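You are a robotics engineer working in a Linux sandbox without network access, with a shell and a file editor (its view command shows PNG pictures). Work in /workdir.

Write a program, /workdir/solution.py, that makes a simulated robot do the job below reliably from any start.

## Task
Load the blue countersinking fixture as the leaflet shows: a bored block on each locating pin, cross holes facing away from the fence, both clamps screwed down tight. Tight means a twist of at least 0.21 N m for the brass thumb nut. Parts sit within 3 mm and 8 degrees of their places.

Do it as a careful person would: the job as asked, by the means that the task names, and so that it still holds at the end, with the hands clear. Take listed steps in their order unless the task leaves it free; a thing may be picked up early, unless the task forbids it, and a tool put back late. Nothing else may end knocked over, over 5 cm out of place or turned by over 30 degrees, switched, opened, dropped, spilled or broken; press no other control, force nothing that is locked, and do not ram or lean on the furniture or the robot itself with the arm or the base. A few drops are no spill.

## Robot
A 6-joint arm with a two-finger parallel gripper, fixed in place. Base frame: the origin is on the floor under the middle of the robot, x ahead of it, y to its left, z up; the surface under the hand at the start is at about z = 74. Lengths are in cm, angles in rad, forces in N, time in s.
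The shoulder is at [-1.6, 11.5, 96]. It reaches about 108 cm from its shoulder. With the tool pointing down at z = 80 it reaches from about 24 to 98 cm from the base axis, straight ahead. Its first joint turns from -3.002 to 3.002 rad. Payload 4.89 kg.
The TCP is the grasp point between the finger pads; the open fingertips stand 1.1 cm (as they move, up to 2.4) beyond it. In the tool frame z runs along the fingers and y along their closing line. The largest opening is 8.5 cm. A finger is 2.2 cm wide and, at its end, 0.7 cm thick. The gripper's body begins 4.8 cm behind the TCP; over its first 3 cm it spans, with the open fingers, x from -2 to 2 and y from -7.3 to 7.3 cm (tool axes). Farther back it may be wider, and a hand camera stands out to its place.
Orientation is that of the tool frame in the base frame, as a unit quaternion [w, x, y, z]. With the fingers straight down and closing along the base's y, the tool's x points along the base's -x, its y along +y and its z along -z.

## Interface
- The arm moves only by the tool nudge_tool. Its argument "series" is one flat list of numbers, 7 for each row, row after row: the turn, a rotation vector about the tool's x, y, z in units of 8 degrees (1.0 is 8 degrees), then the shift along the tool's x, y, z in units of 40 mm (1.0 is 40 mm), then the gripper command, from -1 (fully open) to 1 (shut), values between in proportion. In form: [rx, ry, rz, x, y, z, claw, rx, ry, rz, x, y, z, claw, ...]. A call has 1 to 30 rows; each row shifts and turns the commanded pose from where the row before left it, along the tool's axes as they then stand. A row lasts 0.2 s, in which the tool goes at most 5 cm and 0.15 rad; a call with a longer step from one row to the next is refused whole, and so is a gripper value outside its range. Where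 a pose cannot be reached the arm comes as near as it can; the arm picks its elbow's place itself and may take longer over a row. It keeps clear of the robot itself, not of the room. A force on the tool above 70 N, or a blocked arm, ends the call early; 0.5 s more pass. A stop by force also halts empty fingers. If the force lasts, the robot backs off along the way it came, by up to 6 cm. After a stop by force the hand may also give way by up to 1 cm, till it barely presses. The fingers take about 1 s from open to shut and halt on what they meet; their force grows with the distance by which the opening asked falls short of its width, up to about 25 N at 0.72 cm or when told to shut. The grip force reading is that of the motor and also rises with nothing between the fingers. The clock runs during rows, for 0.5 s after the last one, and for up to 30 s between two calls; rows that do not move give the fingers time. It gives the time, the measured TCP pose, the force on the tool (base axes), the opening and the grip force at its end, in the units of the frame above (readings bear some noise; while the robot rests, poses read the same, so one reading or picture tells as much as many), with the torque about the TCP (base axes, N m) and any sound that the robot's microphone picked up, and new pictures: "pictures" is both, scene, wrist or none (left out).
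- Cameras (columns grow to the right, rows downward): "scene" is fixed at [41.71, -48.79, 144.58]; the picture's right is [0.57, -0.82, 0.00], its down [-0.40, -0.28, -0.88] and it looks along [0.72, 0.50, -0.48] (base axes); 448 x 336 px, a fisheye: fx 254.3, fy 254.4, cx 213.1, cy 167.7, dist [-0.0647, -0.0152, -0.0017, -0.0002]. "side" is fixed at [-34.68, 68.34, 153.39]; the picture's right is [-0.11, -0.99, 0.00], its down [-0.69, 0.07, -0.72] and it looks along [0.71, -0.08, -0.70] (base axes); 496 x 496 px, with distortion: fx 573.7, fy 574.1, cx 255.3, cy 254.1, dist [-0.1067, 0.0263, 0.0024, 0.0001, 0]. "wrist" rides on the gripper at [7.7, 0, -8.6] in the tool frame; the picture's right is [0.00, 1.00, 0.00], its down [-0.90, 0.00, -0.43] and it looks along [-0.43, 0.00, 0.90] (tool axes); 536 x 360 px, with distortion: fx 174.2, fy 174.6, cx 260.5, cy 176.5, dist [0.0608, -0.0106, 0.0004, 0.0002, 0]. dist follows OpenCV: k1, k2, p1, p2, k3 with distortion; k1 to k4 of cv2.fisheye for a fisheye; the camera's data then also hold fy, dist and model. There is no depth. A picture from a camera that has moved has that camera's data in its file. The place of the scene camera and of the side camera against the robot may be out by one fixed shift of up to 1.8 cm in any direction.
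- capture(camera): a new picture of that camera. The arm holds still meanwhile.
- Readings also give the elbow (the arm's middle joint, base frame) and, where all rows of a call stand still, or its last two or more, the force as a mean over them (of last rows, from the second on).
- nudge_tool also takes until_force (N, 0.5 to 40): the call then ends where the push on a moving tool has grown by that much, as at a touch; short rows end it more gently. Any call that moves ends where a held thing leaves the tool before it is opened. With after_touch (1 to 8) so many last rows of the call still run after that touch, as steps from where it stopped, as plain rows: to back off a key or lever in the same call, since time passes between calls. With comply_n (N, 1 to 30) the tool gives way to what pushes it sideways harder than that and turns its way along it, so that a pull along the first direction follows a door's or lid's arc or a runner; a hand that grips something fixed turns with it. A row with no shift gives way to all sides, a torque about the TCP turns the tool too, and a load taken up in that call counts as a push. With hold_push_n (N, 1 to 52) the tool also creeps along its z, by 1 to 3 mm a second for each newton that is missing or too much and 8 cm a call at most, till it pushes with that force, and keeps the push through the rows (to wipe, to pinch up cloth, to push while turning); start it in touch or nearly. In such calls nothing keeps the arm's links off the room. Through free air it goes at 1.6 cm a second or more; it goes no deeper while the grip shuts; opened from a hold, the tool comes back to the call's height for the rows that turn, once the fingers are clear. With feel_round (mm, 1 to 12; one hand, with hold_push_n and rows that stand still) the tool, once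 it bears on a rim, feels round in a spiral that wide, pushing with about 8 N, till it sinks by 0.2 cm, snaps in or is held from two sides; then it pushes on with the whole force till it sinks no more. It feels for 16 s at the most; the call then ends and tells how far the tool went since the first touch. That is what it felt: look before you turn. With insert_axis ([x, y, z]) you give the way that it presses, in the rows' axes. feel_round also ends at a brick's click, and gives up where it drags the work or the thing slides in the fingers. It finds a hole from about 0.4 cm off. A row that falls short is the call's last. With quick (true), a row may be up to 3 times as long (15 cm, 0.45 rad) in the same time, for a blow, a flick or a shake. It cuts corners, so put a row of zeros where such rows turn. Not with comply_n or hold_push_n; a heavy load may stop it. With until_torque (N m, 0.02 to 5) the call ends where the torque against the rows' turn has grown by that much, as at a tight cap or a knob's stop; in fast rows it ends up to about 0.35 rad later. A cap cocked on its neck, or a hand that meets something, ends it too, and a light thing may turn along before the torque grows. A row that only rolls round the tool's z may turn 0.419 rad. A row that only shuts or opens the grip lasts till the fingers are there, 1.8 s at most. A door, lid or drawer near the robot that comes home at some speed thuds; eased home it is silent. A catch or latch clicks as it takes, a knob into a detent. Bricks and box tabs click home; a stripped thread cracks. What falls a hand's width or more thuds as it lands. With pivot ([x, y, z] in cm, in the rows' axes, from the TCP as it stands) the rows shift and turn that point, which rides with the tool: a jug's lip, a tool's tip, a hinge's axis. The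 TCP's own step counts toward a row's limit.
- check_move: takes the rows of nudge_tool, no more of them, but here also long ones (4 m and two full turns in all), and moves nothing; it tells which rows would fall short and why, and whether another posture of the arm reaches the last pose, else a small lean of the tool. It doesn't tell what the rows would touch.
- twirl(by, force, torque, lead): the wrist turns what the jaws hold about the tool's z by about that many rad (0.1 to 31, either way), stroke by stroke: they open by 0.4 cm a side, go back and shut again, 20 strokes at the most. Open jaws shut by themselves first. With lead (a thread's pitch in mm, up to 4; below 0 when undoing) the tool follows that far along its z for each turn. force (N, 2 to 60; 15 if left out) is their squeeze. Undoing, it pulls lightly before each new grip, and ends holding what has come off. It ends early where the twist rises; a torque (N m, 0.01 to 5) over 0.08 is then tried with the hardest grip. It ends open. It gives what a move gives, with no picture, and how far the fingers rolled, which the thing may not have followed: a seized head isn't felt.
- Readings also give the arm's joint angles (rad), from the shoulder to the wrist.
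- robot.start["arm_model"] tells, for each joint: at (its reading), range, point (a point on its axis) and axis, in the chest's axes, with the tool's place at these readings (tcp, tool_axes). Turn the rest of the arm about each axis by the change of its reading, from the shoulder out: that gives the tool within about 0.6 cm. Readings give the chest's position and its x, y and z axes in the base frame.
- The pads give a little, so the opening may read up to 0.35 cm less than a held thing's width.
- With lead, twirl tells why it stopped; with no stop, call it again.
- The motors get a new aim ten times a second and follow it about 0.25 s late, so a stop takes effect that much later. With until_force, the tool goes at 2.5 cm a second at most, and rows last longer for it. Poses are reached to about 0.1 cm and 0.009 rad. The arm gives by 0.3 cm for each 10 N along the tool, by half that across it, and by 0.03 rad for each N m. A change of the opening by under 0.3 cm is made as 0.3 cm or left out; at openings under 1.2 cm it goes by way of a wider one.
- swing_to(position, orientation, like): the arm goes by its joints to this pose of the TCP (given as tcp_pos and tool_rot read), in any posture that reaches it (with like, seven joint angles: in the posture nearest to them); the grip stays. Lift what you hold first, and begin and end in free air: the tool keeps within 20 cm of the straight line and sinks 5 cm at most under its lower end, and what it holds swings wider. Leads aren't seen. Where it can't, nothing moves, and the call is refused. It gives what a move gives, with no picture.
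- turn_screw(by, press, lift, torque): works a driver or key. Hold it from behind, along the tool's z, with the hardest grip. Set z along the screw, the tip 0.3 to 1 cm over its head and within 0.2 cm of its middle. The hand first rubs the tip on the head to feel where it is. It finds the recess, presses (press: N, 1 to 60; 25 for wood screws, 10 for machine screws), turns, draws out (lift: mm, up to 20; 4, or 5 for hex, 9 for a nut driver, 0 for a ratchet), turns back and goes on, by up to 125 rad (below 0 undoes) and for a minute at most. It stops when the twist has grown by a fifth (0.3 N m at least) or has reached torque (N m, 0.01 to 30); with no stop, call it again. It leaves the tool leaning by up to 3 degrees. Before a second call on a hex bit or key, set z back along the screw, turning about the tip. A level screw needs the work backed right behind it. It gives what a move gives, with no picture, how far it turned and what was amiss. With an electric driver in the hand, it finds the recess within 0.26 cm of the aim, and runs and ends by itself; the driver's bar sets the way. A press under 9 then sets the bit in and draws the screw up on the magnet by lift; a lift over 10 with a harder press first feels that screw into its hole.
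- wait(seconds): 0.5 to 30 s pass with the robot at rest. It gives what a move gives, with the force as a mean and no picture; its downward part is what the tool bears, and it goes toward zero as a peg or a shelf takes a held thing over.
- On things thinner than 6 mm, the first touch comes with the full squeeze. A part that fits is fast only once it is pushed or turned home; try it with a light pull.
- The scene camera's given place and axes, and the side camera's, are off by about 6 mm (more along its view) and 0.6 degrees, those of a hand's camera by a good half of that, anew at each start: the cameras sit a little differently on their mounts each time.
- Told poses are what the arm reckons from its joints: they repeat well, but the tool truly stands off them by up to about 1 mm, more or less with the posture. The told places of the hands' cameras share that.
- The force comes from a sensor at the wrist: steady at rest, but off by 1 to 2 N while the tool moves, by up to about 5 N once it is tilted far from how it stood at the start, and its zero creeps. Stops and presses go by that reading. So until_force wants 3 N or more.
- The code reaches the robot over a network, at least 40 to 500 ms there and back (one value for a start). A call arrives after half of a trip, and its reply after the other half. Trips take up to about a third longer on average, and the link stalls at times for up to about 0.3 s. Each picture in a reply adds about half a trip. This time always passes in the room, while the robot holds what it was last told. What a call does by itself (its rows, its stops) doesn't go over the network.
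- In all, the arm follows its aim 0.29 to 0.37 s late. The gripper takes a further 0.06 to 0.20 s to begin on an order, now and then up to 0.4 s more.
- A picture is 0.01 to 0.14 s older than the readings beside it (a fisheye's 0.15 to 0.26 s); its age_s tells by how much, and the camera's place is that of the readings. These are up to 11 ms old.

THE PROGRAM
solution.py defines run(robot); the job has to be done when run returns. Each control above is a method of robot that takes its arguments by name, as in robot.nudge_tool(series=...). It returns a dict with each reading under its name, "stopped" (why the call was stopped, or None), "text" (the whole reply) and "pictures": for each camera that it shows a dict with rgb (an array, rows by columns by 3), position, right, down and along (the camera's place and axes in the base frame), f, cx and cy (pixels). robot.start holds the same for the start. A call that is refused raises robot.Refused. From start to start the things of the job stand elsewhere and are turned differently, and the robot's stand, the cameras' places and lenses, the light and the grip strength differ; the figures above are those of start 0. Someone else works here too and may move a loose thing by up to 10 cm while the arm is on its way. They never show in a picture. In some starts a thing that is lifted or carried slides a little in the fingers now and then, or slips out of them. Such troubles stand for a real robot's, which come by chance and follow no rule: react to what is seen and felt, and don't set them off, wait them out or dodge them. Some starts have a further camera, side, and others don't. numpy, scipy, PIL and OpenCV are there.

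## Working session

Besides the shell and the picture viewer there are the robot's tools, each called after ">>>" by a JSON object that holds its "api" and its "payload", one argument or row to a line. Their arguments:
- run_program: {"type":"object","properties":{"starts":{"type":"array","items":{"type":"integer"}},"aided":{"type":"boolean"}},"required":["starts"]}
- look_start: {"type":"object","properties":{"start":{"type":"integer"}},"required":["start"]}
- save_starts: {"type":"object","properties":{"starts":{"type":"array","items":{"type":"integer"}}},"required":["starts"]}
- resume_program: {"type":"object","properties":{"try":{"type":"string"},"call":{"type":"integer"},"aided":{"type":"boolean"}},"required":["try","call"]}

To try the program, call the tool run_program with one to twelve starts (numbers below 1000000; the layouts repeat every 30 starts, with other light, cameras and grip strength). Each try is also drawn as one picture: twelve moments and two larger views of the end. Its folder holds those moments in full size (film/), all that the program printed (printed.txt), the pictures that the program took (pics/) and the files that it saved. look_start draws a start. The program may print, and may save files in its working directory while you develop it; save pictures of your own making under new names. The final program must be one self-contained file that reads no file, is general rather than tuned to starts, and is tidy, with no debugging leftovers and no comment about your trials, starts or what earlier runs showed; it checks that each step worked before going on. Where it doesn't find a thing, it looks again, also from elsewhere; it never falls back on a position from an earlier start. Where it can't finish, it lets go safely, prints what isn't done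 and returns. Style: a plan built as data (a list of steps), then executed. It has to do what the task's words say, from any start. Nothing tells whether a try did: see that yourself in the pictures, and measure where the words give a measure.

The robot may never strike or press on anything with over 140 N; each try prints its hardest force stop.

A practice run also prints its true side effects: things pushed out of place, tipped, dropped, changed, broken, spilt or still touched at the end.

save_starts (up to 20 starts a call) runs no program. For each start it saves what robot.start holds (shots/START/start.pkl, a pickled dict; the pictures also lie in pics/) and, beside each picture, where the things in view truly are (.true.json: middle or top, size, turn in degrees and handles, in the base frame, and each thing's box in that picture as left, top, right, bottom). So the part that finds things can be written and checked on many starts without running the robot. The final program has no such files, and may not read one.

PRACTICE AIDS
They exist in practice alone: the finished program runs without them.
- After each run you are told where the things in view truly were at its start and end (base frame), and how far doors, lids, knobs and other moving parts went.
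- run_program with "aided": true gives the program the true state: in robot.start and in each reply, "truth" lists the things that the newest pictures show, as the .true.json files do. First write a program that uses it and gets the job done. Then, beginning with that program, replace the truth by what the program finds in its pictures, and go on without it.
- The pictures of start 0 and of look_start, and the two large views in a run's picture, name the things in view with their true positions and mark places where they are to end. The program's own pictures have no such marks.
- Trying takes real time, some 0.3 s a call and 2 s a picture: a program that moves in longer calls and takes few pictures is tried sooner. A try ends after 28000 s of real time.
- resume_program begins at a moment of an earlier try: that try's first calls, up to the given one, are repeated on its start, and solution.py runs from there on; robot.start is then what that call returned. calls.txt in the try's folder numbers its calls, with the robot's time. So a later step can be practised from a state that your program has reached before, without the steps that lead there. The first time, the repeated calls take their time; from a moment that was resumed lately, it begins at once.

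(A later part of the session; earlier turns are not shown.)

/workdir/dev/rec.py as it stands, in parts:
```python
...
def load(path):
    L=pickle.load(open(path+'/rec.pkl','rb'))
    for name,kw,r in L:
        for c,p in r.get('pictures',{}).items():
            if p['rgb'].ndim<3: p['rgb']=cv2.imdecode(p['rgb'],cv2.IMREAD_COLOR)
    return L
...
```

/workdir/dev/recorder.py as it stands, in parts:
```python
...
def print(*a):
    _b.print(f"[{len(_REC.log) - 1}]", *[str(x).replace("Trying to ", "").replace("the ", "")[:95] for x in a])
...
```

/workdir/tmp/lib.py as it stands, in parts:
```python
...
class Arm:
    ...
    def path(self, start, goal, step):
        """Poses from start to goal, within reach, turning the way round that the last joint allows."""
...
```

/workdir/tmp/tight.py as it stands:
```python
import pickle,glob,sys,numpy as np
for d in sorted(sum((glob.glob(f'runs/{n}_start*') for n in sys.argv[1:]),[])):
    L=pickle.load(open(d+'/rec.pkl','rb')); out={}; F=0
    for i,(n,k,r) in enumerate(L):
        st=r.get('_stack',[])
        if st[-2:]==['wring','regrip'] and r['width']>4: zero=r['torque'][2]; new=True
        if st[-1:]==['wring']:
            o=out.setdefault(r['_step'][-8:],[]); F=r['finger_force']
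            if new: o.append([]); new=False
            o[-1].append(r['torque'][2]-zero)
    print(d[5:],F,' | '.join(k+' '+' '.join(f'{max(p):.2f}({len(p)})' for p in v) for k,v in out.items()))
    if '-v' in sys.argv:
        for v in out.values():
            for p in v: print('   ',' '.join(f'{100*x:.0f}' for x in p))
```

>>> {"api": "run_program", "payload": {
  "starts": [31,41,101,102,103,104,105,106,107,108,109,110],
  "aided": true
}}

```text
start 31: the program ran to its end; ended at 843 s after 294 calls; force stops 0; side effects: none; picture: runs/024_start31/film.png
truly, at the start (base frame, cm): locating pin middle [33.9, 59.4, 76.0], turned 118.0 degrees; bored steel block middle [22.2, 89.1, 75.8], turned 104.0 degrees; locating pin middle [11.2, 81.5, 76.0], turned -43.0 degrees; bored steel block middle [29.5, 84.1, 75.8], turned 139.0 degrees; locating pin middle [4.5, 67.4, 76.0], turned 40.0 degrees; bored steel block middle [6.0, 78.2, 75.8], turned 42.0 degrees; locating pin middle [43.8, 68.2, 76.0], turned 85.0 degrees; bored steel block middle [35.2, 79.2, 75.8], turned -92.0 degrees; bridge clamp middle [40.5, 45.5, 75.0], turned -47.0 degrees; thick washer middle [52.0, 58.7, 74.2], turned -79.0 degrees; bridge clamp middle [42.7, 53.6, 75.0], turned 21.0 degrees; thick washer middle [25.1, 47.9, 74.2], turned 68.0 degrees; brass thumb nut middle [47.9, 62.6, 74.8], turned -13.0 degrees; brass thumb nut middle [35.3, 53.9, 74.8], turned -129.0 degrees; locating pin stand middle [23.8, 62.0, 75.0], turned -45.0 degrees
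truly, at the end (base frame, cm): locating pin middle [30.0, 73.5, 76.7], turned -168.0 degrees; bored steel block middle [25.2, 78.3, 78.8], turned -45.0 degrees; locating pin middle [35.4, 68.1, 76.7], turned 30.0 degrees; bored steel block middle [35.4, 68.1, 78.8], turned -45.0 degrees; locating pin middle [25.2, 78.3, 76.7], turned 100.0 degrees; bored steel block middle [30.0, 73.5, 78.8], turned -45.0 degrees; locating pin middle [40.2, 63.3, 76.7], turned 165.0 degrees; bored steel block middle [40.2, 63.4, 78.8], turned -44.0 degrees; bridge clamp middle [27.7, 75.9, 80.8], turned -45.0 degrees; thick washer middle [37.8, 65.7, 82.0], turned -15.0 degrees; bridge clamp middle [37.8, 65.8, 80.8], turned -44.0 degrees; thick washer middle [27.7, 75.9, 82.0], turned 116.0 degrees; brass thumb nut middle [37.8, 65.8, 83.1], turned 144.0 degrees; brass thumb nut middle [27.6, 75.9, 83.1], turned 38.0 degrees; locating pin stand middle [23.8, 62.0, 75.0], turned -45.0 degrees; fixture leaflet middle [45.8, 90.6, 87.3], turned -46.0 degrees
cpu 37

start 41: the program ran to its end; ended at 1077 s after 366 calls; force stops 0; side effects: none; picture: runs/024_start41/film.png
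truly, at the start (base frame, cm): locating pin middle [75.0, 14.1, 76.0], turned -163.0 degrees; bored steel block middle [61.5, 42.4, 75.8], turned 78.0 degrees; locating pin middle [61.2, 5.3, 76.0], turned -157.0 degrees; bored steel block middle [58.9, 31.0, 75.8], turned 169.0 degrees; locating pin middle [50.3, 28.0, 76.0], turned -164.0 degrees; bored steel block middle [62.8, 21.7, 75.8], turned 133.0 degrees; locating pin middle [96.6, 0.5, 76.0], turned -84.0 degrees; bored steel block middle [73.9, 33.0, 75.8], turned -51.0 degrees; bridge clamp middle [76.1, -9.9, 75.0], turned 97.0 degrees; thick washer middle [76.6, 27.4, 74.2], turned 123.0 degrees; bridge clamp middle [82.3, -0.2, 75.0], turned -137.0 degrees; thick washer middle [70.3, -1.6, 74.2], turned 24.0 degrees; brass thumb nut middle [88.5, 19.5, 74.8], turned -33.0 degrees; brass thumb nut middle [84.0, -6.6, 74.8], turned 99.0 degrees
truly, at the end (base frame, cm): locating pin middle [71.1, 25.3, 76.7], turned 151.0 degrees; bored steel block middle [86.1, 10.4, 78.8], turned -44.0 degrees; locating pin middle [81.3, 15.1, 76.7], turned 173.0 degrees; bored steel block middle [71.1, 25.3, 78.8], turned -44.0 degrees; locating pin middle [75.9, 20.5, 76.7], turned 138.0 degrees; bored steel block middle [76.0, 20.5, 78.8], turned -44.0 degrees; locating pin middle [86.1, 10.3, 76.7], turned -113.0 degrees; bored steel block middle [81.4, 15.1, 78.8], turned -44.0 degrees; bridge clamp middle [73.5, 22.9, 80.8], turned 136.0 degrees; thick washer middle [83.8, 12.8, 82.0], turned 61.0 degrees; bridge clamp middle [83.7, 12.8, 80.8], turned -44.0 degrees; thick washer middle [73.5, 22.9, 82.0], turned 113.0 degrees; brass thumb nut middle [83.7, 12.7, 83.1], turned 23.0 degrees; brass thumb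 nut middle [73.5, 22.9, 83.1], turned -144.0 degrees; locating pin stand middle [69.8, 9.0, 75.0], turned -45.0 degrees; fixture leaflet middle [97.1, 35.4, 87.3], turned -43.0 degrees
cpu 40

start 101: the program ran to its end; ended at 845 s after 300 calls; force stops 0; side effects: none; picture: runs/024_start101/film.png
truly, at the start (base frame, cm): locating pin middle [75.0, 14.1, 76.0], turned -163.0 degrees; bored steel block middle [61.5, 42.4, 75.8], turned 78.0 degrees; locating pin middle [61.2, 5.3, 76.0], turned -157.0 degrees; bored steel block middle [58.9, 31.0, 75.8], turned 169.0 degrees; locating pin middle [50.3, 28.0, 76.0], turned -164.0 degrees; bored steel block middle [62.8, 21.7, 75.8], turned 133.0 degrees; locating pin middle [96.6, 0.5, 76.0], turned -84.0 degrees; bored steel block middle [73.9, 33.0, 75.8], turned -51.0 degrees; bridge clamp middle [76.1, -9.9, 75.0], turned 97.0 degrees; thick washer middle [76.6, 27.4, 74.2], turned 123.0 degrees; bridge clamp middle [82.3, -0.2, 75.0], turned -137.0 degrees; thick washer middle [70.3, -1.6, 74.2], turned 24.0 degrees; brass thumb nut middle [88.5, 19.5, 74.8], turned -33.0 degrees; brass thumb nut middle [84.0, -6.6, 74.8], turned 99.0 degrees; black air line middle [40.0, 38.6, 74.3]; black air plug middle [50.2, 45.4, 74.7], turned 135.0 degrees
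truly, at the end (base frame, cm): locating pin middle [81.3, 15.1, 76.7], turned 155.0 degrees; bored steel block middle [86.1, 10.4, 78.8], turned -45.0 degrees; locating pin middle [76.0, 20.5, 76.7], turned 168.0 degrees; bored steel block middle [71.1, 25.3, 78.8], turned -45.0 degrees; locating pin middle [71.1, 25.3, 76.7], turned 135.0 degrees; bored steel block middle [76.0, 20.5, 78.8], turned -44.0 degrees; locating pin middle [86.1, 10.3, 76.7], turned -116.0 degrees; bored steel block middle [81.4, 15.1, 78.8], turned -45.0 degrees; bridge clamp middle [73.5, 22.9, 80.8], turned 135.0 degrees; thick washer middle [83.8, 12.8, 82.0], turned 77.0 degrees; bridge clamp middle [83.8, 12.8, 80.8], turned -45.0 degrees; thick washer middle [73.5, 23.0, 82.0], turned 113.0 degrees; brass thumb nut middle [83.7, 12.7, 83.1], turned 37.0 degrees; brass thumb nut middle [73.5, 22.9, 83.1], turned -135.0 degrees; locating pin stand middle [69.8, 9.0, 75.0], turned -45.0 degrees; fixture leaflet middle [97.1, 35.4, 87.3], turned -43.0 degrees
cpu 40

start 102: the program ran to its end; ended at 795 s after 286 calls; force stops 0; side effects: none; picture: runs/024_start102/film.png
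truly, at the start (base frame, cm): locating pin middle [15.3, 97.2, 76.0], turned 57.0 degrees; bored steel block middle [8.8, 73.7, 75.8], turned 73.0 degrees; locating pin middle [24.7, 39.3, 76.0], turned -44.0 degrees; bored steel block middle [0.2, 72.4, 75.8], turned -68.0 degrees; locating pin middle [33.2, 37.6, 76.0], turned 32.0 degrees; bored steel block middle [1.9, 83.0, 75.8], turned -25.0 degrees; locating pin middle [37.1, 66.8, 76.0], turned -160.0 degrees; bored steel block middle [20.7, 86.7, 75.8], turned -10.0 degrees; bridge clamp middle [27.1, 79.1, 75.0], turned -170.0 degrees; thick washer middle [26.2, 45.1, 74.2], turned 54.0 degrees; bridge clamp middle [33.1, 47.0, 75.0], turned -19.0 degrees; thick washer middle [46.0, 60.2, 74.2], turned -2.0 degrees; brass thumb nut middle [40.3, 48.9, 74.8], turned 154.0 degrees; brass thumb nut middle [29.4, 58.5, 74.8], turned 111.0 degrees; steel axle middle [60.6, 16.1, 78.4], turned -45.0 degrees; flanged bush middle [65.5, 23.1, 76.3], turned -45.0 degrees
truly, at the end (base frame, cm): locating pin middle [28.3, 68.2, 76.7], turned -32.0 degrees; bored steel block middle [18.2, 78.3, 78.8], turned -45.0 degrees; locating pin middle [18.1, 78.3, 76.7], turned 46.0 degrees; bored steel block middle [33.1, 63.4, 78.8], turned -45.0 degrees; locating pin middle [22.9, 73.5, 76.7], turned 136.0 degrees; bored steel block middle [28.3, 68.2, 78.8], turned -45.0 degrees; locating pin middle [33.1, 63.4, 76.7], turned -27.0 degrees; bored steel block middle [22.9, 73.6, 78.8], turned -45.0 degrees; bridge clamp middle [30.7, 65.7, 80.8], turned -45.0 degrees; thick washer middle [30.8, 65.8, 82.0], turned 69.0 degrees; bridge clamp middle [20.6, 76.0, 80.8], turned -44.0 degrees; thick washer middle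 [20.6, 75.9, 82.0], turned -46.0 degrees; brass thumb nut middle [20.5, 75.9, 83.1], turned -85.0 degrees; brass thumb nut middle [30.7, 65.8, 83.1], turned -140.0 degrees; locating pin stand middle [16.8, 62.0, 75.0], turned -45.0 degrees; fixture leaflet middle [43.5, 88.8, 87.3], turned -45.0 degrees
cpu 35

start 103: the program ran to its end; ended at 979 s after 316 calls; force stops 0; side effects: none; picture: runs/024_start103/film.png
truly, at the start (base frame, cm): locating pin middle [7.3, 88.8, 76.0], turned 144.0 degrees; bored steel block middle [29.0, 47.2, 75.8], turned -43.0 degrees; locating pin middle [41.3, 50.2, 76.0], turned -38.0 degrees; bored steel block middle [13.2, 85.2, 75.8], turned -105.0 degrees; locating pin middle [33.5, 84.0, 76.0], turned 166.0 degrees; bored steel block middle [36.0, 77.9, 75.8], turned 42.0 degrees; locating pin middle [49.7, 67.1, 76.0], turned 178.0 degrees; bored steel block middle [20.1, 76.9, 75.8], turned 68.0 degrees; bridge clamp middle [48.7, 45.9, 75.0], turned 113.0 degrees; thick washer middle [55.0, 54.8, 74.2], turned -56.0 degrees; bridge clamp middle [39.9, 43.0, 75.0], turned 172.0 degrees; thick washer middle [39.6, 35.0, 74.2], turned 114.0 degrees; brass thumb nut middle [39.6, 55.1, 74.8], turned -35.0 degrees; brass thumb nut middle [46.0, 71.9, 74.8], turned -137.0 degrees; locating pin stand middle [27.4, 58.5, 75.0], turned -45.0 degrees; black air line middle [-2.4, 88.1, 74.3]
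truly, at the end (base frame, cm): locating pin middle [43.7, 59.8, 76.7], turned 56.0 degrees; bored steel block middle [33.5, 70.1, 78.8], turned -45.0 degrees; locating pin middle [33.5, 70.0, 76.7], turned 53.0 degrees; bored steel block middle [28.7, 74.8, 78.8], turned -45.0 degrees; locating pin middle [38.9, 64.6, 76.7], turned -152.0 degrees; bored steel block middle [43.7, 59.7, 78.8], turned -45.0 degrees; locating pin middle [28.7, 74.8, 76.7], turned -95.0 degrees; bored steel block middle [38.9, 64.5, 78.8], turned -45.0 degrees; bridge clamp middle [31.1, 72.4, 80.8], turned 135.0 degrees; thick washer middle [41.3, 62.2, 82.0], turned -103.0 degrees; bridge clamp middle [41.3, 62.1, 80.8], turned 135.0 degrees; thick washer middle [31.0, 72.4, 82.0], turned -173.0 degrees; brass thumb nut middle [41.3, 62.2, 83.1], turned 60.0 degrees; brass thumb nut middle [31.1, 72.4, 83.1], turned -34.0 degrees; locating pin stand middle [27.4, 58.5, 75.0], turned -45.0 degrees; fixture leaflet middle [54.1, 85.3, 87.3], turned -45.0 degrees
[50] fit locating pin at +10.6 cm: locating pin is no longer where it was
cpu 53

start 104: the program ran to its end; ended at 1042 s after 323 calls; force stops 0; side effects: none; picture: runs/024_start104/film.png
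truly, at the start (base frame, cm): locating pin middle [38.2, 49.7, 76.0], turned 154.0 degrees; bored steel block middle [30.7, 83.3, 75.8], turned -77.0 degrees; locating pin middle [34.9, 58.0, 76.0], turned 82.0 degrees; bored steel block middle [10.7, 94.1, 75.8], turned -13.0 degrees; locating pin middle [32.2, 47.3, 76.0], turned -65.0 degrees; bored steel block middle [9.4, 74.2, 75.8], turned 69.0 degrees; locating pin middle [24.9, 68.0, 76.0], turned -95.0 degrees; bored steel block middle [3.5, 69.9, 75.8], turned 111.0 degrees; bridge clamp middle [40.6, 72.3, 75.0], turned -155.0 degrees; thick washer middle [18.8, 54.7, 74.2], turned 107.0 degrees; bridge clamp middle [50.3, 64.8, 75.0], turned 163.0 degrees; thick washer middle [34.9, 37.3, 74.2], turned 9.0 degrees; brass thumb nut middle [46.8, 54.2, 74.8], turned -70.0 degrees; brass thumb nut middle [37.9, 80.6, 74.8], turned -131.0 degrees; locating pin stand middle [23.8, 62.0, 75.0], turned -45.0 degrees
truly, at the end (base frame, cm): locating pin middle [35.4, 68.2, 76.7], turned -120.0 degrees; bored steel block middle [40.2, 63.4, 78.8], turned -45.0 degrees; locating pin middle [40.2, 63.4, 76.7], turned 172.0 degrees; bored steel block middle [35.4, 68.2, 78.8], turned -45.0 degrees; locating pin middle [25.2, 78.3, 76.7], turned 25.0 degrees; bored steel block middle [30.0, 73.6, 78.8], turned -44.0 degrees; locating pin middle [30.0, 73.5, 76.7], turned -19.0 degrees; bored steel block middle [25.2, 78.3, 78.8], turned -44.0 degrees; bridge clamp middle [37.8, 65.8, 80.8], turned -45.0 degrees; thick washer middle [27.7, 75.9, 82.0], turned 150.0 degrees; bridge clamp middle [27.5, 75.9, 80.8], turned -44.0 degrees; thick washer middle [37.8, 65.8, 82.0], turned 68.0 degrees; brass thumb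 nut middle [37.8, 65.8, 83.1], turned 34.0 degrees; brass thumb nut middle [27.6, 75.9, 83.1], turned -31.0 degrees; locating pin stand middle [23.8, 62.0, 75.0], turned -45.0 degrees; fixture leaflet middle [50.6, 88.8, 87.3], turned -45.0 degrees
cpu 49

start 105: the program ran to its end; ended at 890 s after 299 calls; force stops 0; side effects: none; picture: runs/024_start105/film.png
truly, at the start (base frame, cm): locating pin middle [53.2, 75.3, 76.0], turned 24.0 degrees; bored steel block middle [41.6, 86.7, 75.8], turned 135.0 degrees; locating pin middle [26.8, 64.6, 76.0], turned 105.0 degrees; bored steel block middle [47.6, 79.2, 75.8], turned -39.0 degrees; locating pin middle [29.0, 87.4, 76.0], turned 113.0 degrees; bored steel block middle [21.9, 80.0, 75.8], turned 75.0 degrees; locating pin middle [68.7, 55.8, 76.0], turned 173.0 degrees; bored steel block middle [48.4, 50.4, 75.8], turned -67.0 degrees; bridge clamp middle [59.1, 56.8, 75.0], turned 126.0 degrees; thick washer middle [50.4, 41.0, 74.2], turned 103.0 degrees; bridge clamp middle [60.9, 66.5, 75.0], turned -39.0 degrees; thick washer middle [60.1, 39.8, 74.2], turned 27.0 degrees; brass thumb nut middle [35.0, 53.2, 74.8], turned -142.0 degrees; brass thumb nut middle [48.4, 61.1, 74.8], turned -131.0 degrees; locating pin stand middle [38.0, 62.0, 75.0], turned -45.0 degrees
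truly, at the end (base frame, cm): locating pin middle [54.3, 63.4, 76.7], turned -64.0 degrees; bored steel block middle [49.5, 68.2, 78.8], turned -45.0 degrees; locating pin middle [44.1, 73.5, 76.7], turned 176.0 degrees; bored steel block middle [54.3, 63.4, 78.8], turned -45.0 degrees; locating pin middle [49.5, 68.2, 76.7], turned -174.0 degrees; bored steel block middle [39.3, 78.3, 78.8], turned -44.0 degrees; locating pin middle [39.3, 78.3, 76.7], turned -86.0 degrees; bored steel block middle [44.1, 73.6, 78.8], turned -45.0 degrees; bridge clamp middle [52.0, 65.8, 80.8], turned 135.0 degrees; thick washer middle [41.7, 76.0, 82.0], turned 131.0 degrees; bridge clamp middle [41.8, 76.0, 80.8], turned -45.0 degrees; thick washer middle [51.8, 65.8, 82.0], turned 39.0 degrees; brass thumb nut middle [41.7, 75.9, 83.1], turned -26.0 degrees; brass thumb nut middle [51.9, 65.8, 83.1], turned -26.0 degrees; locating pin stand middle [38.0, 62.0, 75.0], turned -45.0 degrees; fixture leaflet middle [65.7, 86.9, 87.3], turned -43.0 degrees
cpu 47

start 106: the program ran to its end; ended at 956 s after 298 calls; force stops 0; side effects: none; picture: runs/024_start106/film.png
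truly, at the start (base frame, cm): locating pin middle [32.4, 63.4, 76.0], turned 62.0 degrees; bored steel block middle [39.9, 77.8, 75.8], turned 29.0 degrees; locating pin middle [44.1, 48.2, 76.0], turned -57.0 degrees; bored steel block middle [18.4, 55.2, 75.8], turned -37.0 degrees; locating pin middle [54.3, 60.5, 76.0], turned -149.0 degrees; bored steel block middle [20.3, 73.8, 75.8], turned 174.0 degrees; locating pin middle [37.3, 45.0, 76.0], turned -119.0 degrees; bored steel block middle [25.9, 89.7, 75.8], turned 53.0 degrees; bridge clamp middle [70.9, 56.0, 75.0], turned 135.0 degrees; thick washer middle [60.3, 49.7, 74.2], turned -13.0 degrees; bridge clamp middle [48.7, 64.4, 75.0], turned -71.0 degrees; thick washer middle [32.2, 38.2, 74.2], turned 75.0 degrees; brass thumb nut middle [52.7, 52.0, 74.9], turned 105.0 degrees; brass thumb nut middle [48.1, 73.0, 74.8], turned -61.0 degrees; black air line middle [1.1, 84.5, 74.3]; locating pin stand middle [30.9, 54.9, 75.0], turned -45.0 degrees
truly, at the end (base frame, cm): locating pin middle [37.1, 66.4, 76.7], turned 138.0 degrees; bored steel block middle [42.4, 61.0, 78.8], turned -44.0 degrees; locating pin middle [47.3, 56.3, 76.7], turned -149.0 degrees; bored steel block middle [32.2, 71.3, 78.8], turned -45.0 degrees; locating pin middle [32.2, 71.3, 76.7], turned -58.0 degrees; bored steel block middle [37.0, 66.4, 78.8], turned -45.0 degrees; locating pin middle [42.4, 61.1, 76.7], turned -31.0 degrees; bored steel block middle [47.2, 56.3, 78.8], turned -44.0 degrees; bridge clamp middle [34.6, 68.8, 80.8], turned 135.0 degrees; thick washer middle [34.6, 68.9, 82.0], turned 61.0 degrees; bridge clamp middle [44.9, 58.7, 80.8], turned -44.0 degrees; thick washer middle [44.9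, 58.7, 82.0], turned 89.0 degrees; brass thumb nut middle [44.8, 58.7, 83.1], turned -80.0 degrees; brass thumb nut middle [34.6, 68.9, 83.1], turned 47.0 degrees; locating pin stand middle [30.9, 54.9, 75.0], turned -45.0 degrees; fixture leaflet middle [56.7, 83.8, 87.3], turned -45.0 degrees
cpu 42

start 107: the program ran to its end; ended at 739 s after 274 calls; force stops 0; side effects: none; picture: runs/024_start107/film.png
truly, at the start (base frame, cm): locating pin middle [17.4, 77.6, 76.0], turned -176.0 degrees; bored steel block middle [13.7, 72.0, 75.8], turned 12.0 degrees; locating pin middle [33.3, 83.1, 76.0], turned 51.0 degrees; bored steel block middle [39.9, 77.7, 75.8], turned 82.0 degrees; locating pin middle [38.2, 45.3, 76.0], turned 53.0 degrees; bored steel block middle [19.4, 86.2, 75.8], turned -27.0 degrees; locating pin middle [20.5, 56.0, 76.0], turned 103.0 degrees; bored steel block middle [0.7, 77.5, 75.8], turned -8.0 degrees; bridge clamp middle [43.3, 49.5, 75.0], turned 60.0 degrees; thick washer middle [36.0, 57.9, 74.2], turned -125.0 degrees; bridge clamp middle [28.2, 48.1, 75.0], turned -41.0 degrees; thick washer middle [48.1, 71.0, 74.2], turned 60.0 degrees; brass thumb nut middle [50.2, 56.3, 74.8], turned -148.0 degrees; brass thumb nut middle [39.3, 37.5, 74.8], turned 54.0 degrees; steel axle middle [71.2, 12.5, 78.4], turned -45.0 degrees; steel axle middle [74.0, 9.7, 78.4], turned -45.0 degrees
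truly, at the end (base frame, cm): locating pin middle [38.9, 64.6, 76.7], turned -118.0 degrees; bored steel block middle [43.7, 59.8, 78.8], turned -45.0 degrees; locating pin middle [33.5, 70.0, 76.7], turned 126.0 degrees; bored steel block middle [38.9, 64.5, 78.8], turned -44.0 degrees; locating pin middle [43.7, 59.8, 76.7], turned 139.0 degrees; bored steel block middle [33.5, 70.0, 78.8], turned -45.0 degrees; locating pin middle [28.7, 74.8, 76.7], turned 176.0 degrees; bored steel block middle [28.7, 74.8, 78.8], turned -44.0 degrees; bridge clamp middle [41.3, 62.2, 80.8], turned 135.0 degrees; thick washer middle [41.3, 62.2, 82.0], turned 175.0 degrees; bridge clamp middle [31.1, 72.3, 80.8], turned -45.0 degrees; thick washer middle [31.2, 72.4, 82.0], turned 119.0 degrees; brass thumb nut middle [41.3, 62.2, 83.1], turned 12.0 degrees; brass thumb nut middle [31.1, 72.4, 83.1], turned -170.0 degrees; locating pin stand middle [27.4, 58.5, 75.0], turned -45.0 degrees; fixture leaflet middle [55.2, 85.4, 87.3], turned -46.0 degrees
cpu 28

start 108: the program ran to its end; ended at 945 s after 325 calls; force stops 0; side effects: none; picture: runs/024_start108/film.png
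truly, at the start (base frame, cm): locating pin middle [44.6, 57.4, 76.0], turned 70.0 degrees; bored steel block middle [25.3, 92.1, 75.8], turned 116.0 degrees; locating pin middle [45.2, 48.6, 76.0], turned -168.0 degrees; bored steel block middle [20.8, 70.2, 75.8], turned -38.0 degrees; locating pin middle [43.7, 80.0, 76.0], turned -142.0 degrees; bored steel block middle [33.5, 50.5, 75.8], turned 138.0 degrees; locating pin middle [63.1, 53.6, 76.0], turned 157.0 degrees; bored steel block middle [26.4, 78.0, 75.8], turned 137.0 degrees; bridge clamp middle [49.3, 70.8, 75.0], turned -134.0 degrees; thick washer middle [42.3, 38.0, 74.2], turned -15.0 degrees; bridge clamp middle [52.5, 53.3, 75.0], turned -129.0 degrees; thick washer middle [50.8, 39.2, 74.2], turned 89.0 degrees; brass thumb nut middle [68.1, 51.2, 74.8], turned -49.0 degrees; brass thumb nut middle [64.7, 60.0, 74.8], turned -39.0 degrees
truly, at the end (base frame, cm): locating pin middle [35.8, 74.8, 76.7], turned 165.0 degrees; bored steel block middle [50.7, 59.8, 78.8], turned -45.0 degrees; locating pin middle [50.8, 59.8, 76.7], turned 101.0 degrees; bored steel block middle [35.8, 74.9, 78.8], turned -45.0 degrees; locating pin middle [46.0, 64.6, 76.7], turned -68.0 degrees; bored steel block middle [46.0, 64.6, 78.8], turned -45.0 degrees; locating pin middle [40.6, 70.0, 76.7], turned -100.0 degrees; bored steel block middle [40.6, 70.0, 78.8], turned -45.0 degrees; bridge clamp middle [38.2, 72.5, 80.8], turned -45.0 degrees; thick washer middle [38.2, 72.5, 82.0], turned 10.0 degrees; bridge clamp middle [48.3, 62.3, 80.8], turned 135.0 degrees; thick washer middle [48.3, 62.3, 82.0], turned 84.0 degrees; brass thumb nut middle [38.2, 72.4, 83.1], turned 79.0 degrees; brass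 thumb nut middle [48.4, 62.2, 83.1], turned 74.0 degrees; locating pin stand middle [34.4, 58.5, 75.0], turned -45.0 degrees; fixture leaflet middle [61.2, 85.3, 87.3], turned -45.0 degrees
[60] fit bored block at -10.6 cm: bored block is no longer where it was
[97] fit bored block at +3.8 cm: arm was stopped: stopped in row 5: held thing left tool; commanded 
cpu 54

start 109: the program ran to its end; ended at 973 s after 303 calls; force stops 0; side effects: none; picture: runs/024_start109/film.png
truly, at the start (base frame, cm): locating pin middle [14.3, 54.0, 76.0], turned -5.0 degrees; bored steel block middle [7.5, 71.7, 75.8], turned -43.0 degrees; locating pin middle [22.5, 68.8, 75.2], turned -52.0 degrees; bored steel block middle [32.5, 75.3, 75.8], turned -162.0 degrees; locating pin middle [45.1, 44.9, 76.0], turned -75.0 degrees; bored steel block middle [21.7, 80.1, 75.8], turned -104.0 degrees; locating pin middle [47.9, 61.4, 76.0], turned -171.0 degrees; bored steel block middle [35.7, 39.9, 75.8], turned 52.0 degrees; bridge clamp middle [68.6, 56.1, 75.0], turned -178.0 degrees; thick washer middle [47.8, 34.0, 74.2], turned -51.0 degrees; bridge clamp middle [56.5, 51.1, 75.0], turned -26.0 degrees; thick washer middle [25.0, 45.0, 74.2], turned -19.0 degrees; brass thumb nut middle [41.4, 33.2, 74.8], turned -162.0 degrees; brass thumb nut middle [53.6, 37.9, 74.8], turned -49.0 degrees; locating pin stand middle [20.3, 59.8, 75.0], turned -58.0 degrees
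truly, at the end (base frame, cm): locating pin middle [38.9, 57.6, 76.7], turned 55.0 degrees; bored steel block middle [38.9, 57.6, 78.8], turned -45.0 degrees; locating pin middle [43.7, 52.7, 76.7], turned 78.0 degrees; bored steel block middle [43.6, 52.7, 78.8], turned -45.0 degrees; locating pin middle [33.5, 62.9, 76.7], turned 32.0 degrees; bored steel block middle [28.7, 67.8, 78.8], turned -45.0 degrees; locating pin middle [28.7, 67.8, 76.7], turned -80.0 degrees; bored steel block middle [33.5, 63.0, 78.8], turned -45.0 degrees; bridge clamp middle [41.2, 55.2, 80.8], turned 135.0 degrees; thick washer middle [41.2, 55.2, 82.0], turned -97.0 degrees; bridge clamp middle [31.1, 65.4, 80.8], turned -45.0 degrees; thick washer middle [31.1, 65.4, 82.0], turned 40.0 degrees; brass thumb nut middle [31.1, 65.3, 83.1], turned -38.0 degrees; brass thumb nut middle [41.3, 55.2, 83.1], turned 67.0 degrees; locating pin stand middle [20.3, 59.8, 75.0], turned -58.0 degrees; fixture leaflet middle [48.5, 80.9, 87.3], turned -44.0 degrees
cpu 53

start 110: the program ran to its end; ended at 896 s after 303 calls; force stops 0; side effects: none; picture: runs/024_start110/film.png
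truly, at the start (base frame, cm): locating pin middle [65.2, 29.4, 76.0], turned -128.0 degrees; bored steel block middle [65.2, 48.1, 75.8], turned -125.0 degrees; locating pin middle [51.0, 25.8, 76.0], turned 111.0 degrees; bored steel block middle [61.4, 15.8, 75.8], turned -21.0 degrees; locating pin middle [60.9, 6.9, 76.0], turned 38.0 degrees; bored steel block middle [53.2, 62.8, 75.8], turned -60.0 degrees; locating pin middle [84.9, 35.0, 76.0], turned 86.0 degrees; bored steel block middle [82.9, 52.4, 75.8], turned -153.0 degrees; bridge clamp middle [84.7, 20.9, 75.0], turned -101.0 degrees; thick washer middle [75.9, 16.6, 74.2], turned -132.0 degrees; bridge clamp middle [85.9, 8.2, 75.0], turned 10.0 degrees; thick washer middle [52.7, 17.4, 74.2], turned 125.0 degrees; brass thumb nut middle [82.3, 27.6, 74.8], turned 24.0 degrees; brass thumb nut middle [50.9, 4.3, 74.8], turned 35.0 degrees
truly, at the end (base frame, cm): locating pin middle [73.2, 28.2, 76.7], turned -55.0 degrees; bored steel block middle [73.2, 28.2, 78.8], turned -89.0 degrees; locating pin middle [73.2, 42.6, 76.7], turned -175.0 degrees; bored steel block middle [73.2, 35.8, 78.8], turned -89.0 degrees; locating pin middle [73.2, 21.4, 76.7], turned 140.0 degrees; bored steel block middle [73.2, 42.6, 78.8], turned -90.0 degrees; locating pin middle [73.2, 35.8, 76.7], turned 160.0 degrees; bored steel block middle [73.2, 21.4, 78.8], turned -90.0 degrees; bridge clamp middle [73.2, 24.7, 80.8], turned -90.0 degrees; thick washer middle [73.2, 24.8, 82.0], turned -72.0 degrees; bridge clamp middle [73.2, 39.2, 80.8], turned 90.0 degrees; thick washer middle [73.1, 39.2, 82.0], turned -176.0 degrees; brass thumb nut middle [73.2, 24.8, 83.1], turned 124.0 degrees; brass thumb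 nut middle [73.2, 39.2, 83.1], turned 165.0 degrees; locating pin stand middle [60.7, 32.0, 75.0], turned -90.0 degrees; fixture leaflet middle [98.5, 34.4, 87.3], turned -90.0 degrees
[81] fit bored block at +3.8 cm: arm was stopped: stopped in row 4: held thing left tool; commanded 
cpu 43
```

```bash
cd /workdir; ls runs | tail -14; python3 tmp/tight.py 024; python3 - <<'EOF'
import pickle,glob,sys
sys.path[:0]=['/workdir/tmp','/workdir/dev']
for d in sorted(glob.glob('/workdir/runs/024_*')):
    L=pickle.load(open(d+'/rec.pkl','rb'))
    ex=[(i,r['_step']) for i,(n,k,r) in enumerate(L) if 'examine' in r.get('_stack',[]) and r['pictures']]
    steps={}
    for i,s in ex: steps.setdefault(s.replace('the ',''),[]).append(i)
    print(d[-9:],steps)
EOF
```

```text
023_start84
023_start88
024_start101
024_start102
024_start103
024_start104
024_start105
024_start106
024_start107
024_start108
024_start109
024_start110
024_start31
024_start41
024_start101 28.8  -7.2 cm 0.37(9) |  +7.2 cm 0.38(10)
024_start102 42.9  -7.2 cm 0.35(12) |  +7.2 cm 0.34(14)
024_start103 28.0  -7.2 cm 0.29(20) 0.35(2) |  +7.2 cm 0.37(9)
024_start104 21.4  -7.2 cm 0.33(20) |  +7.2 cm 0.35(17)
024_start105 25.7  -7.2 cm 0.35(9) |  +7.2 cm 0.34(7)
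024_start106 42.1  -7.2 cm 0.36(8) |  +7.2 cm 0.37(13)
024_start107 23.8  -7.2 cm 0.34(9) |  +7.2 cm 0.36(14)
024_start108 34.9  -7.2 cm 0.34(13) |  +7.2 cm 0.41(12)
024_start109 40.1  -7.2 cm 0.34(5) |  +7.2 cm 0.41(7)
024_start110 35.6  -7.2 cm 0.39(13) |  +7.2 cm 0.35(13)
024_start31 26.5  -7.2 cm 0.40(11) |  +7.2 cm 0.38(12)
024_start41 21.5  -7.2 cm 0.29(20) 0.29(20) |  +7.2 cm 0.32(20) 0.32(20)
_start101 {'start thumb nut at -7.2 cm': [163, 164, 165]}
_start102 {}
_start103 {'fit locating pin at +10.6 cm': [48, 49, 50, 60, 61, 62]}
_start104 {'fit locating pin at -10.6 cm': [20, 21, 22], 'start thumb nut at +7.2 cm': [182, 183, 184]}
_start105 {}
_start106 {}
_start107 {}
_start108 {'fit bored block at -10.6 cm': [58, 59, 60]}
_start109 {'fit locating pin at +10.6 cm': [47, 48, 49, 64, 65, 66, 81, 82, 83]}
_start110 {}
4_start31 {'fit bored block at +10.6 cm': [104, 105, 106]}
4_start41 {}
```

View /workdir/runs/024_start108/film.png

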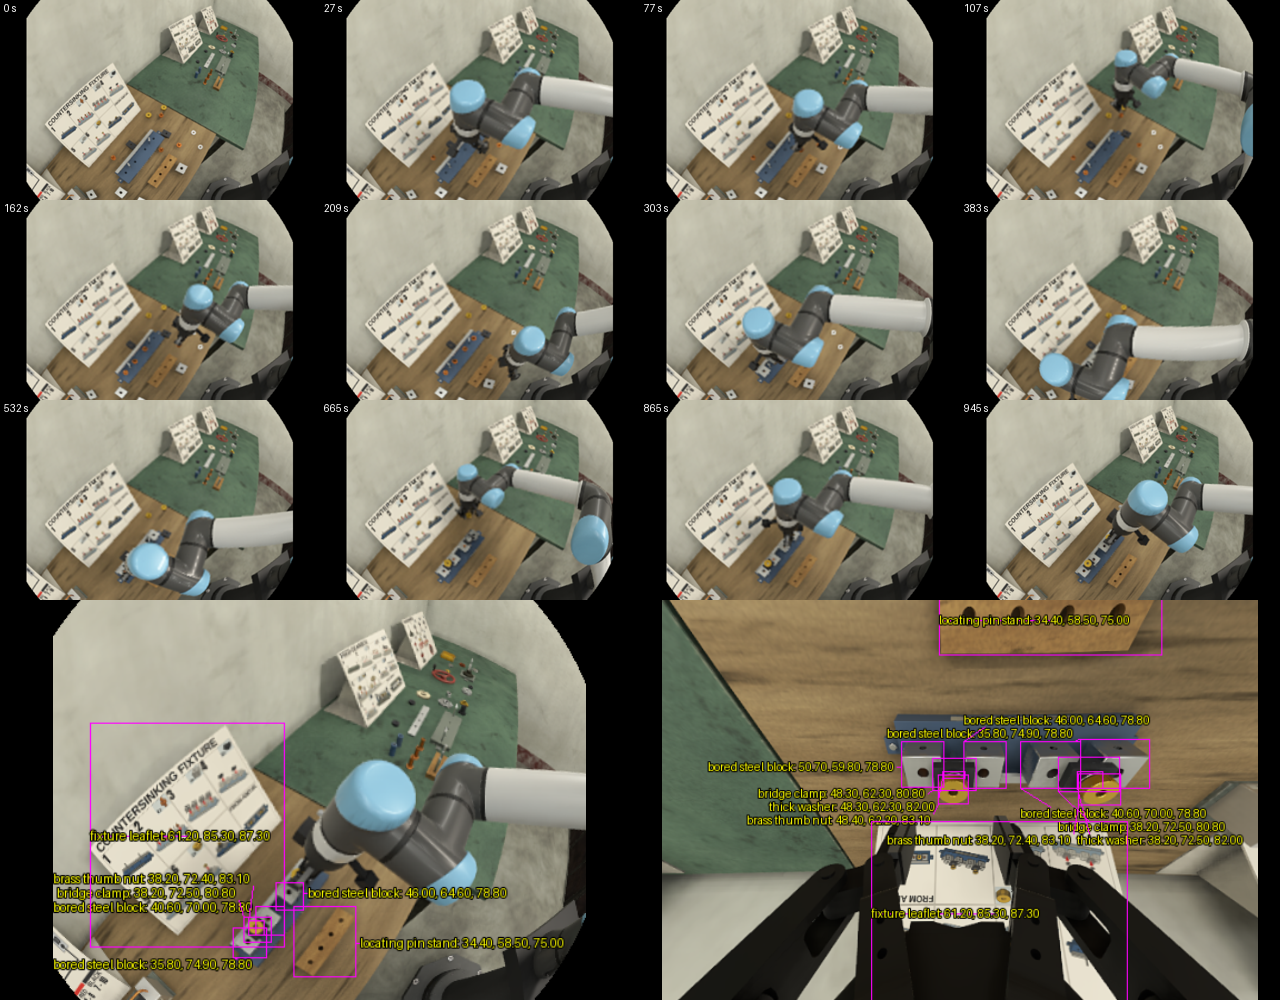

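```bash
cd /workdir; cat src/*.py > solution.py; python3 -c "import solution; print(len(solution.PLAN))"; grep -n -i -E "pickle|open\(|truth|debug|TODO|practice|trial|print\(" solution.py; awk 'length>110' solution.py | wc -l; md5sum solution.py; cp solution.py tmp/final_a.py
```

```text
17
552:        def misses(trial):
553:            frame = Frame.level(trial[6:9], trial[9])
555:                view.set_mount(trial[:6])
557:            priors = np.r_[0.2 * trial[:3], 15 * trial[3:6], 20 * (trial[8] - bench) if bench else 0]
719:    trials = []
724:        trials.append((*cv2.minMaxLoc(gain)[1::2], part))
725:    _, (column, row), part = max(trials, key=lambda trial: trial[0])
1619:                print(f"Trying to {step}: {trouble}")
1630:        print(f"Stopped: {trouble}. Not done: {'; '.join(map(str, steps))}.")
0
270af684e89ad2aab7ae73e044b2d82a  solution.py
```

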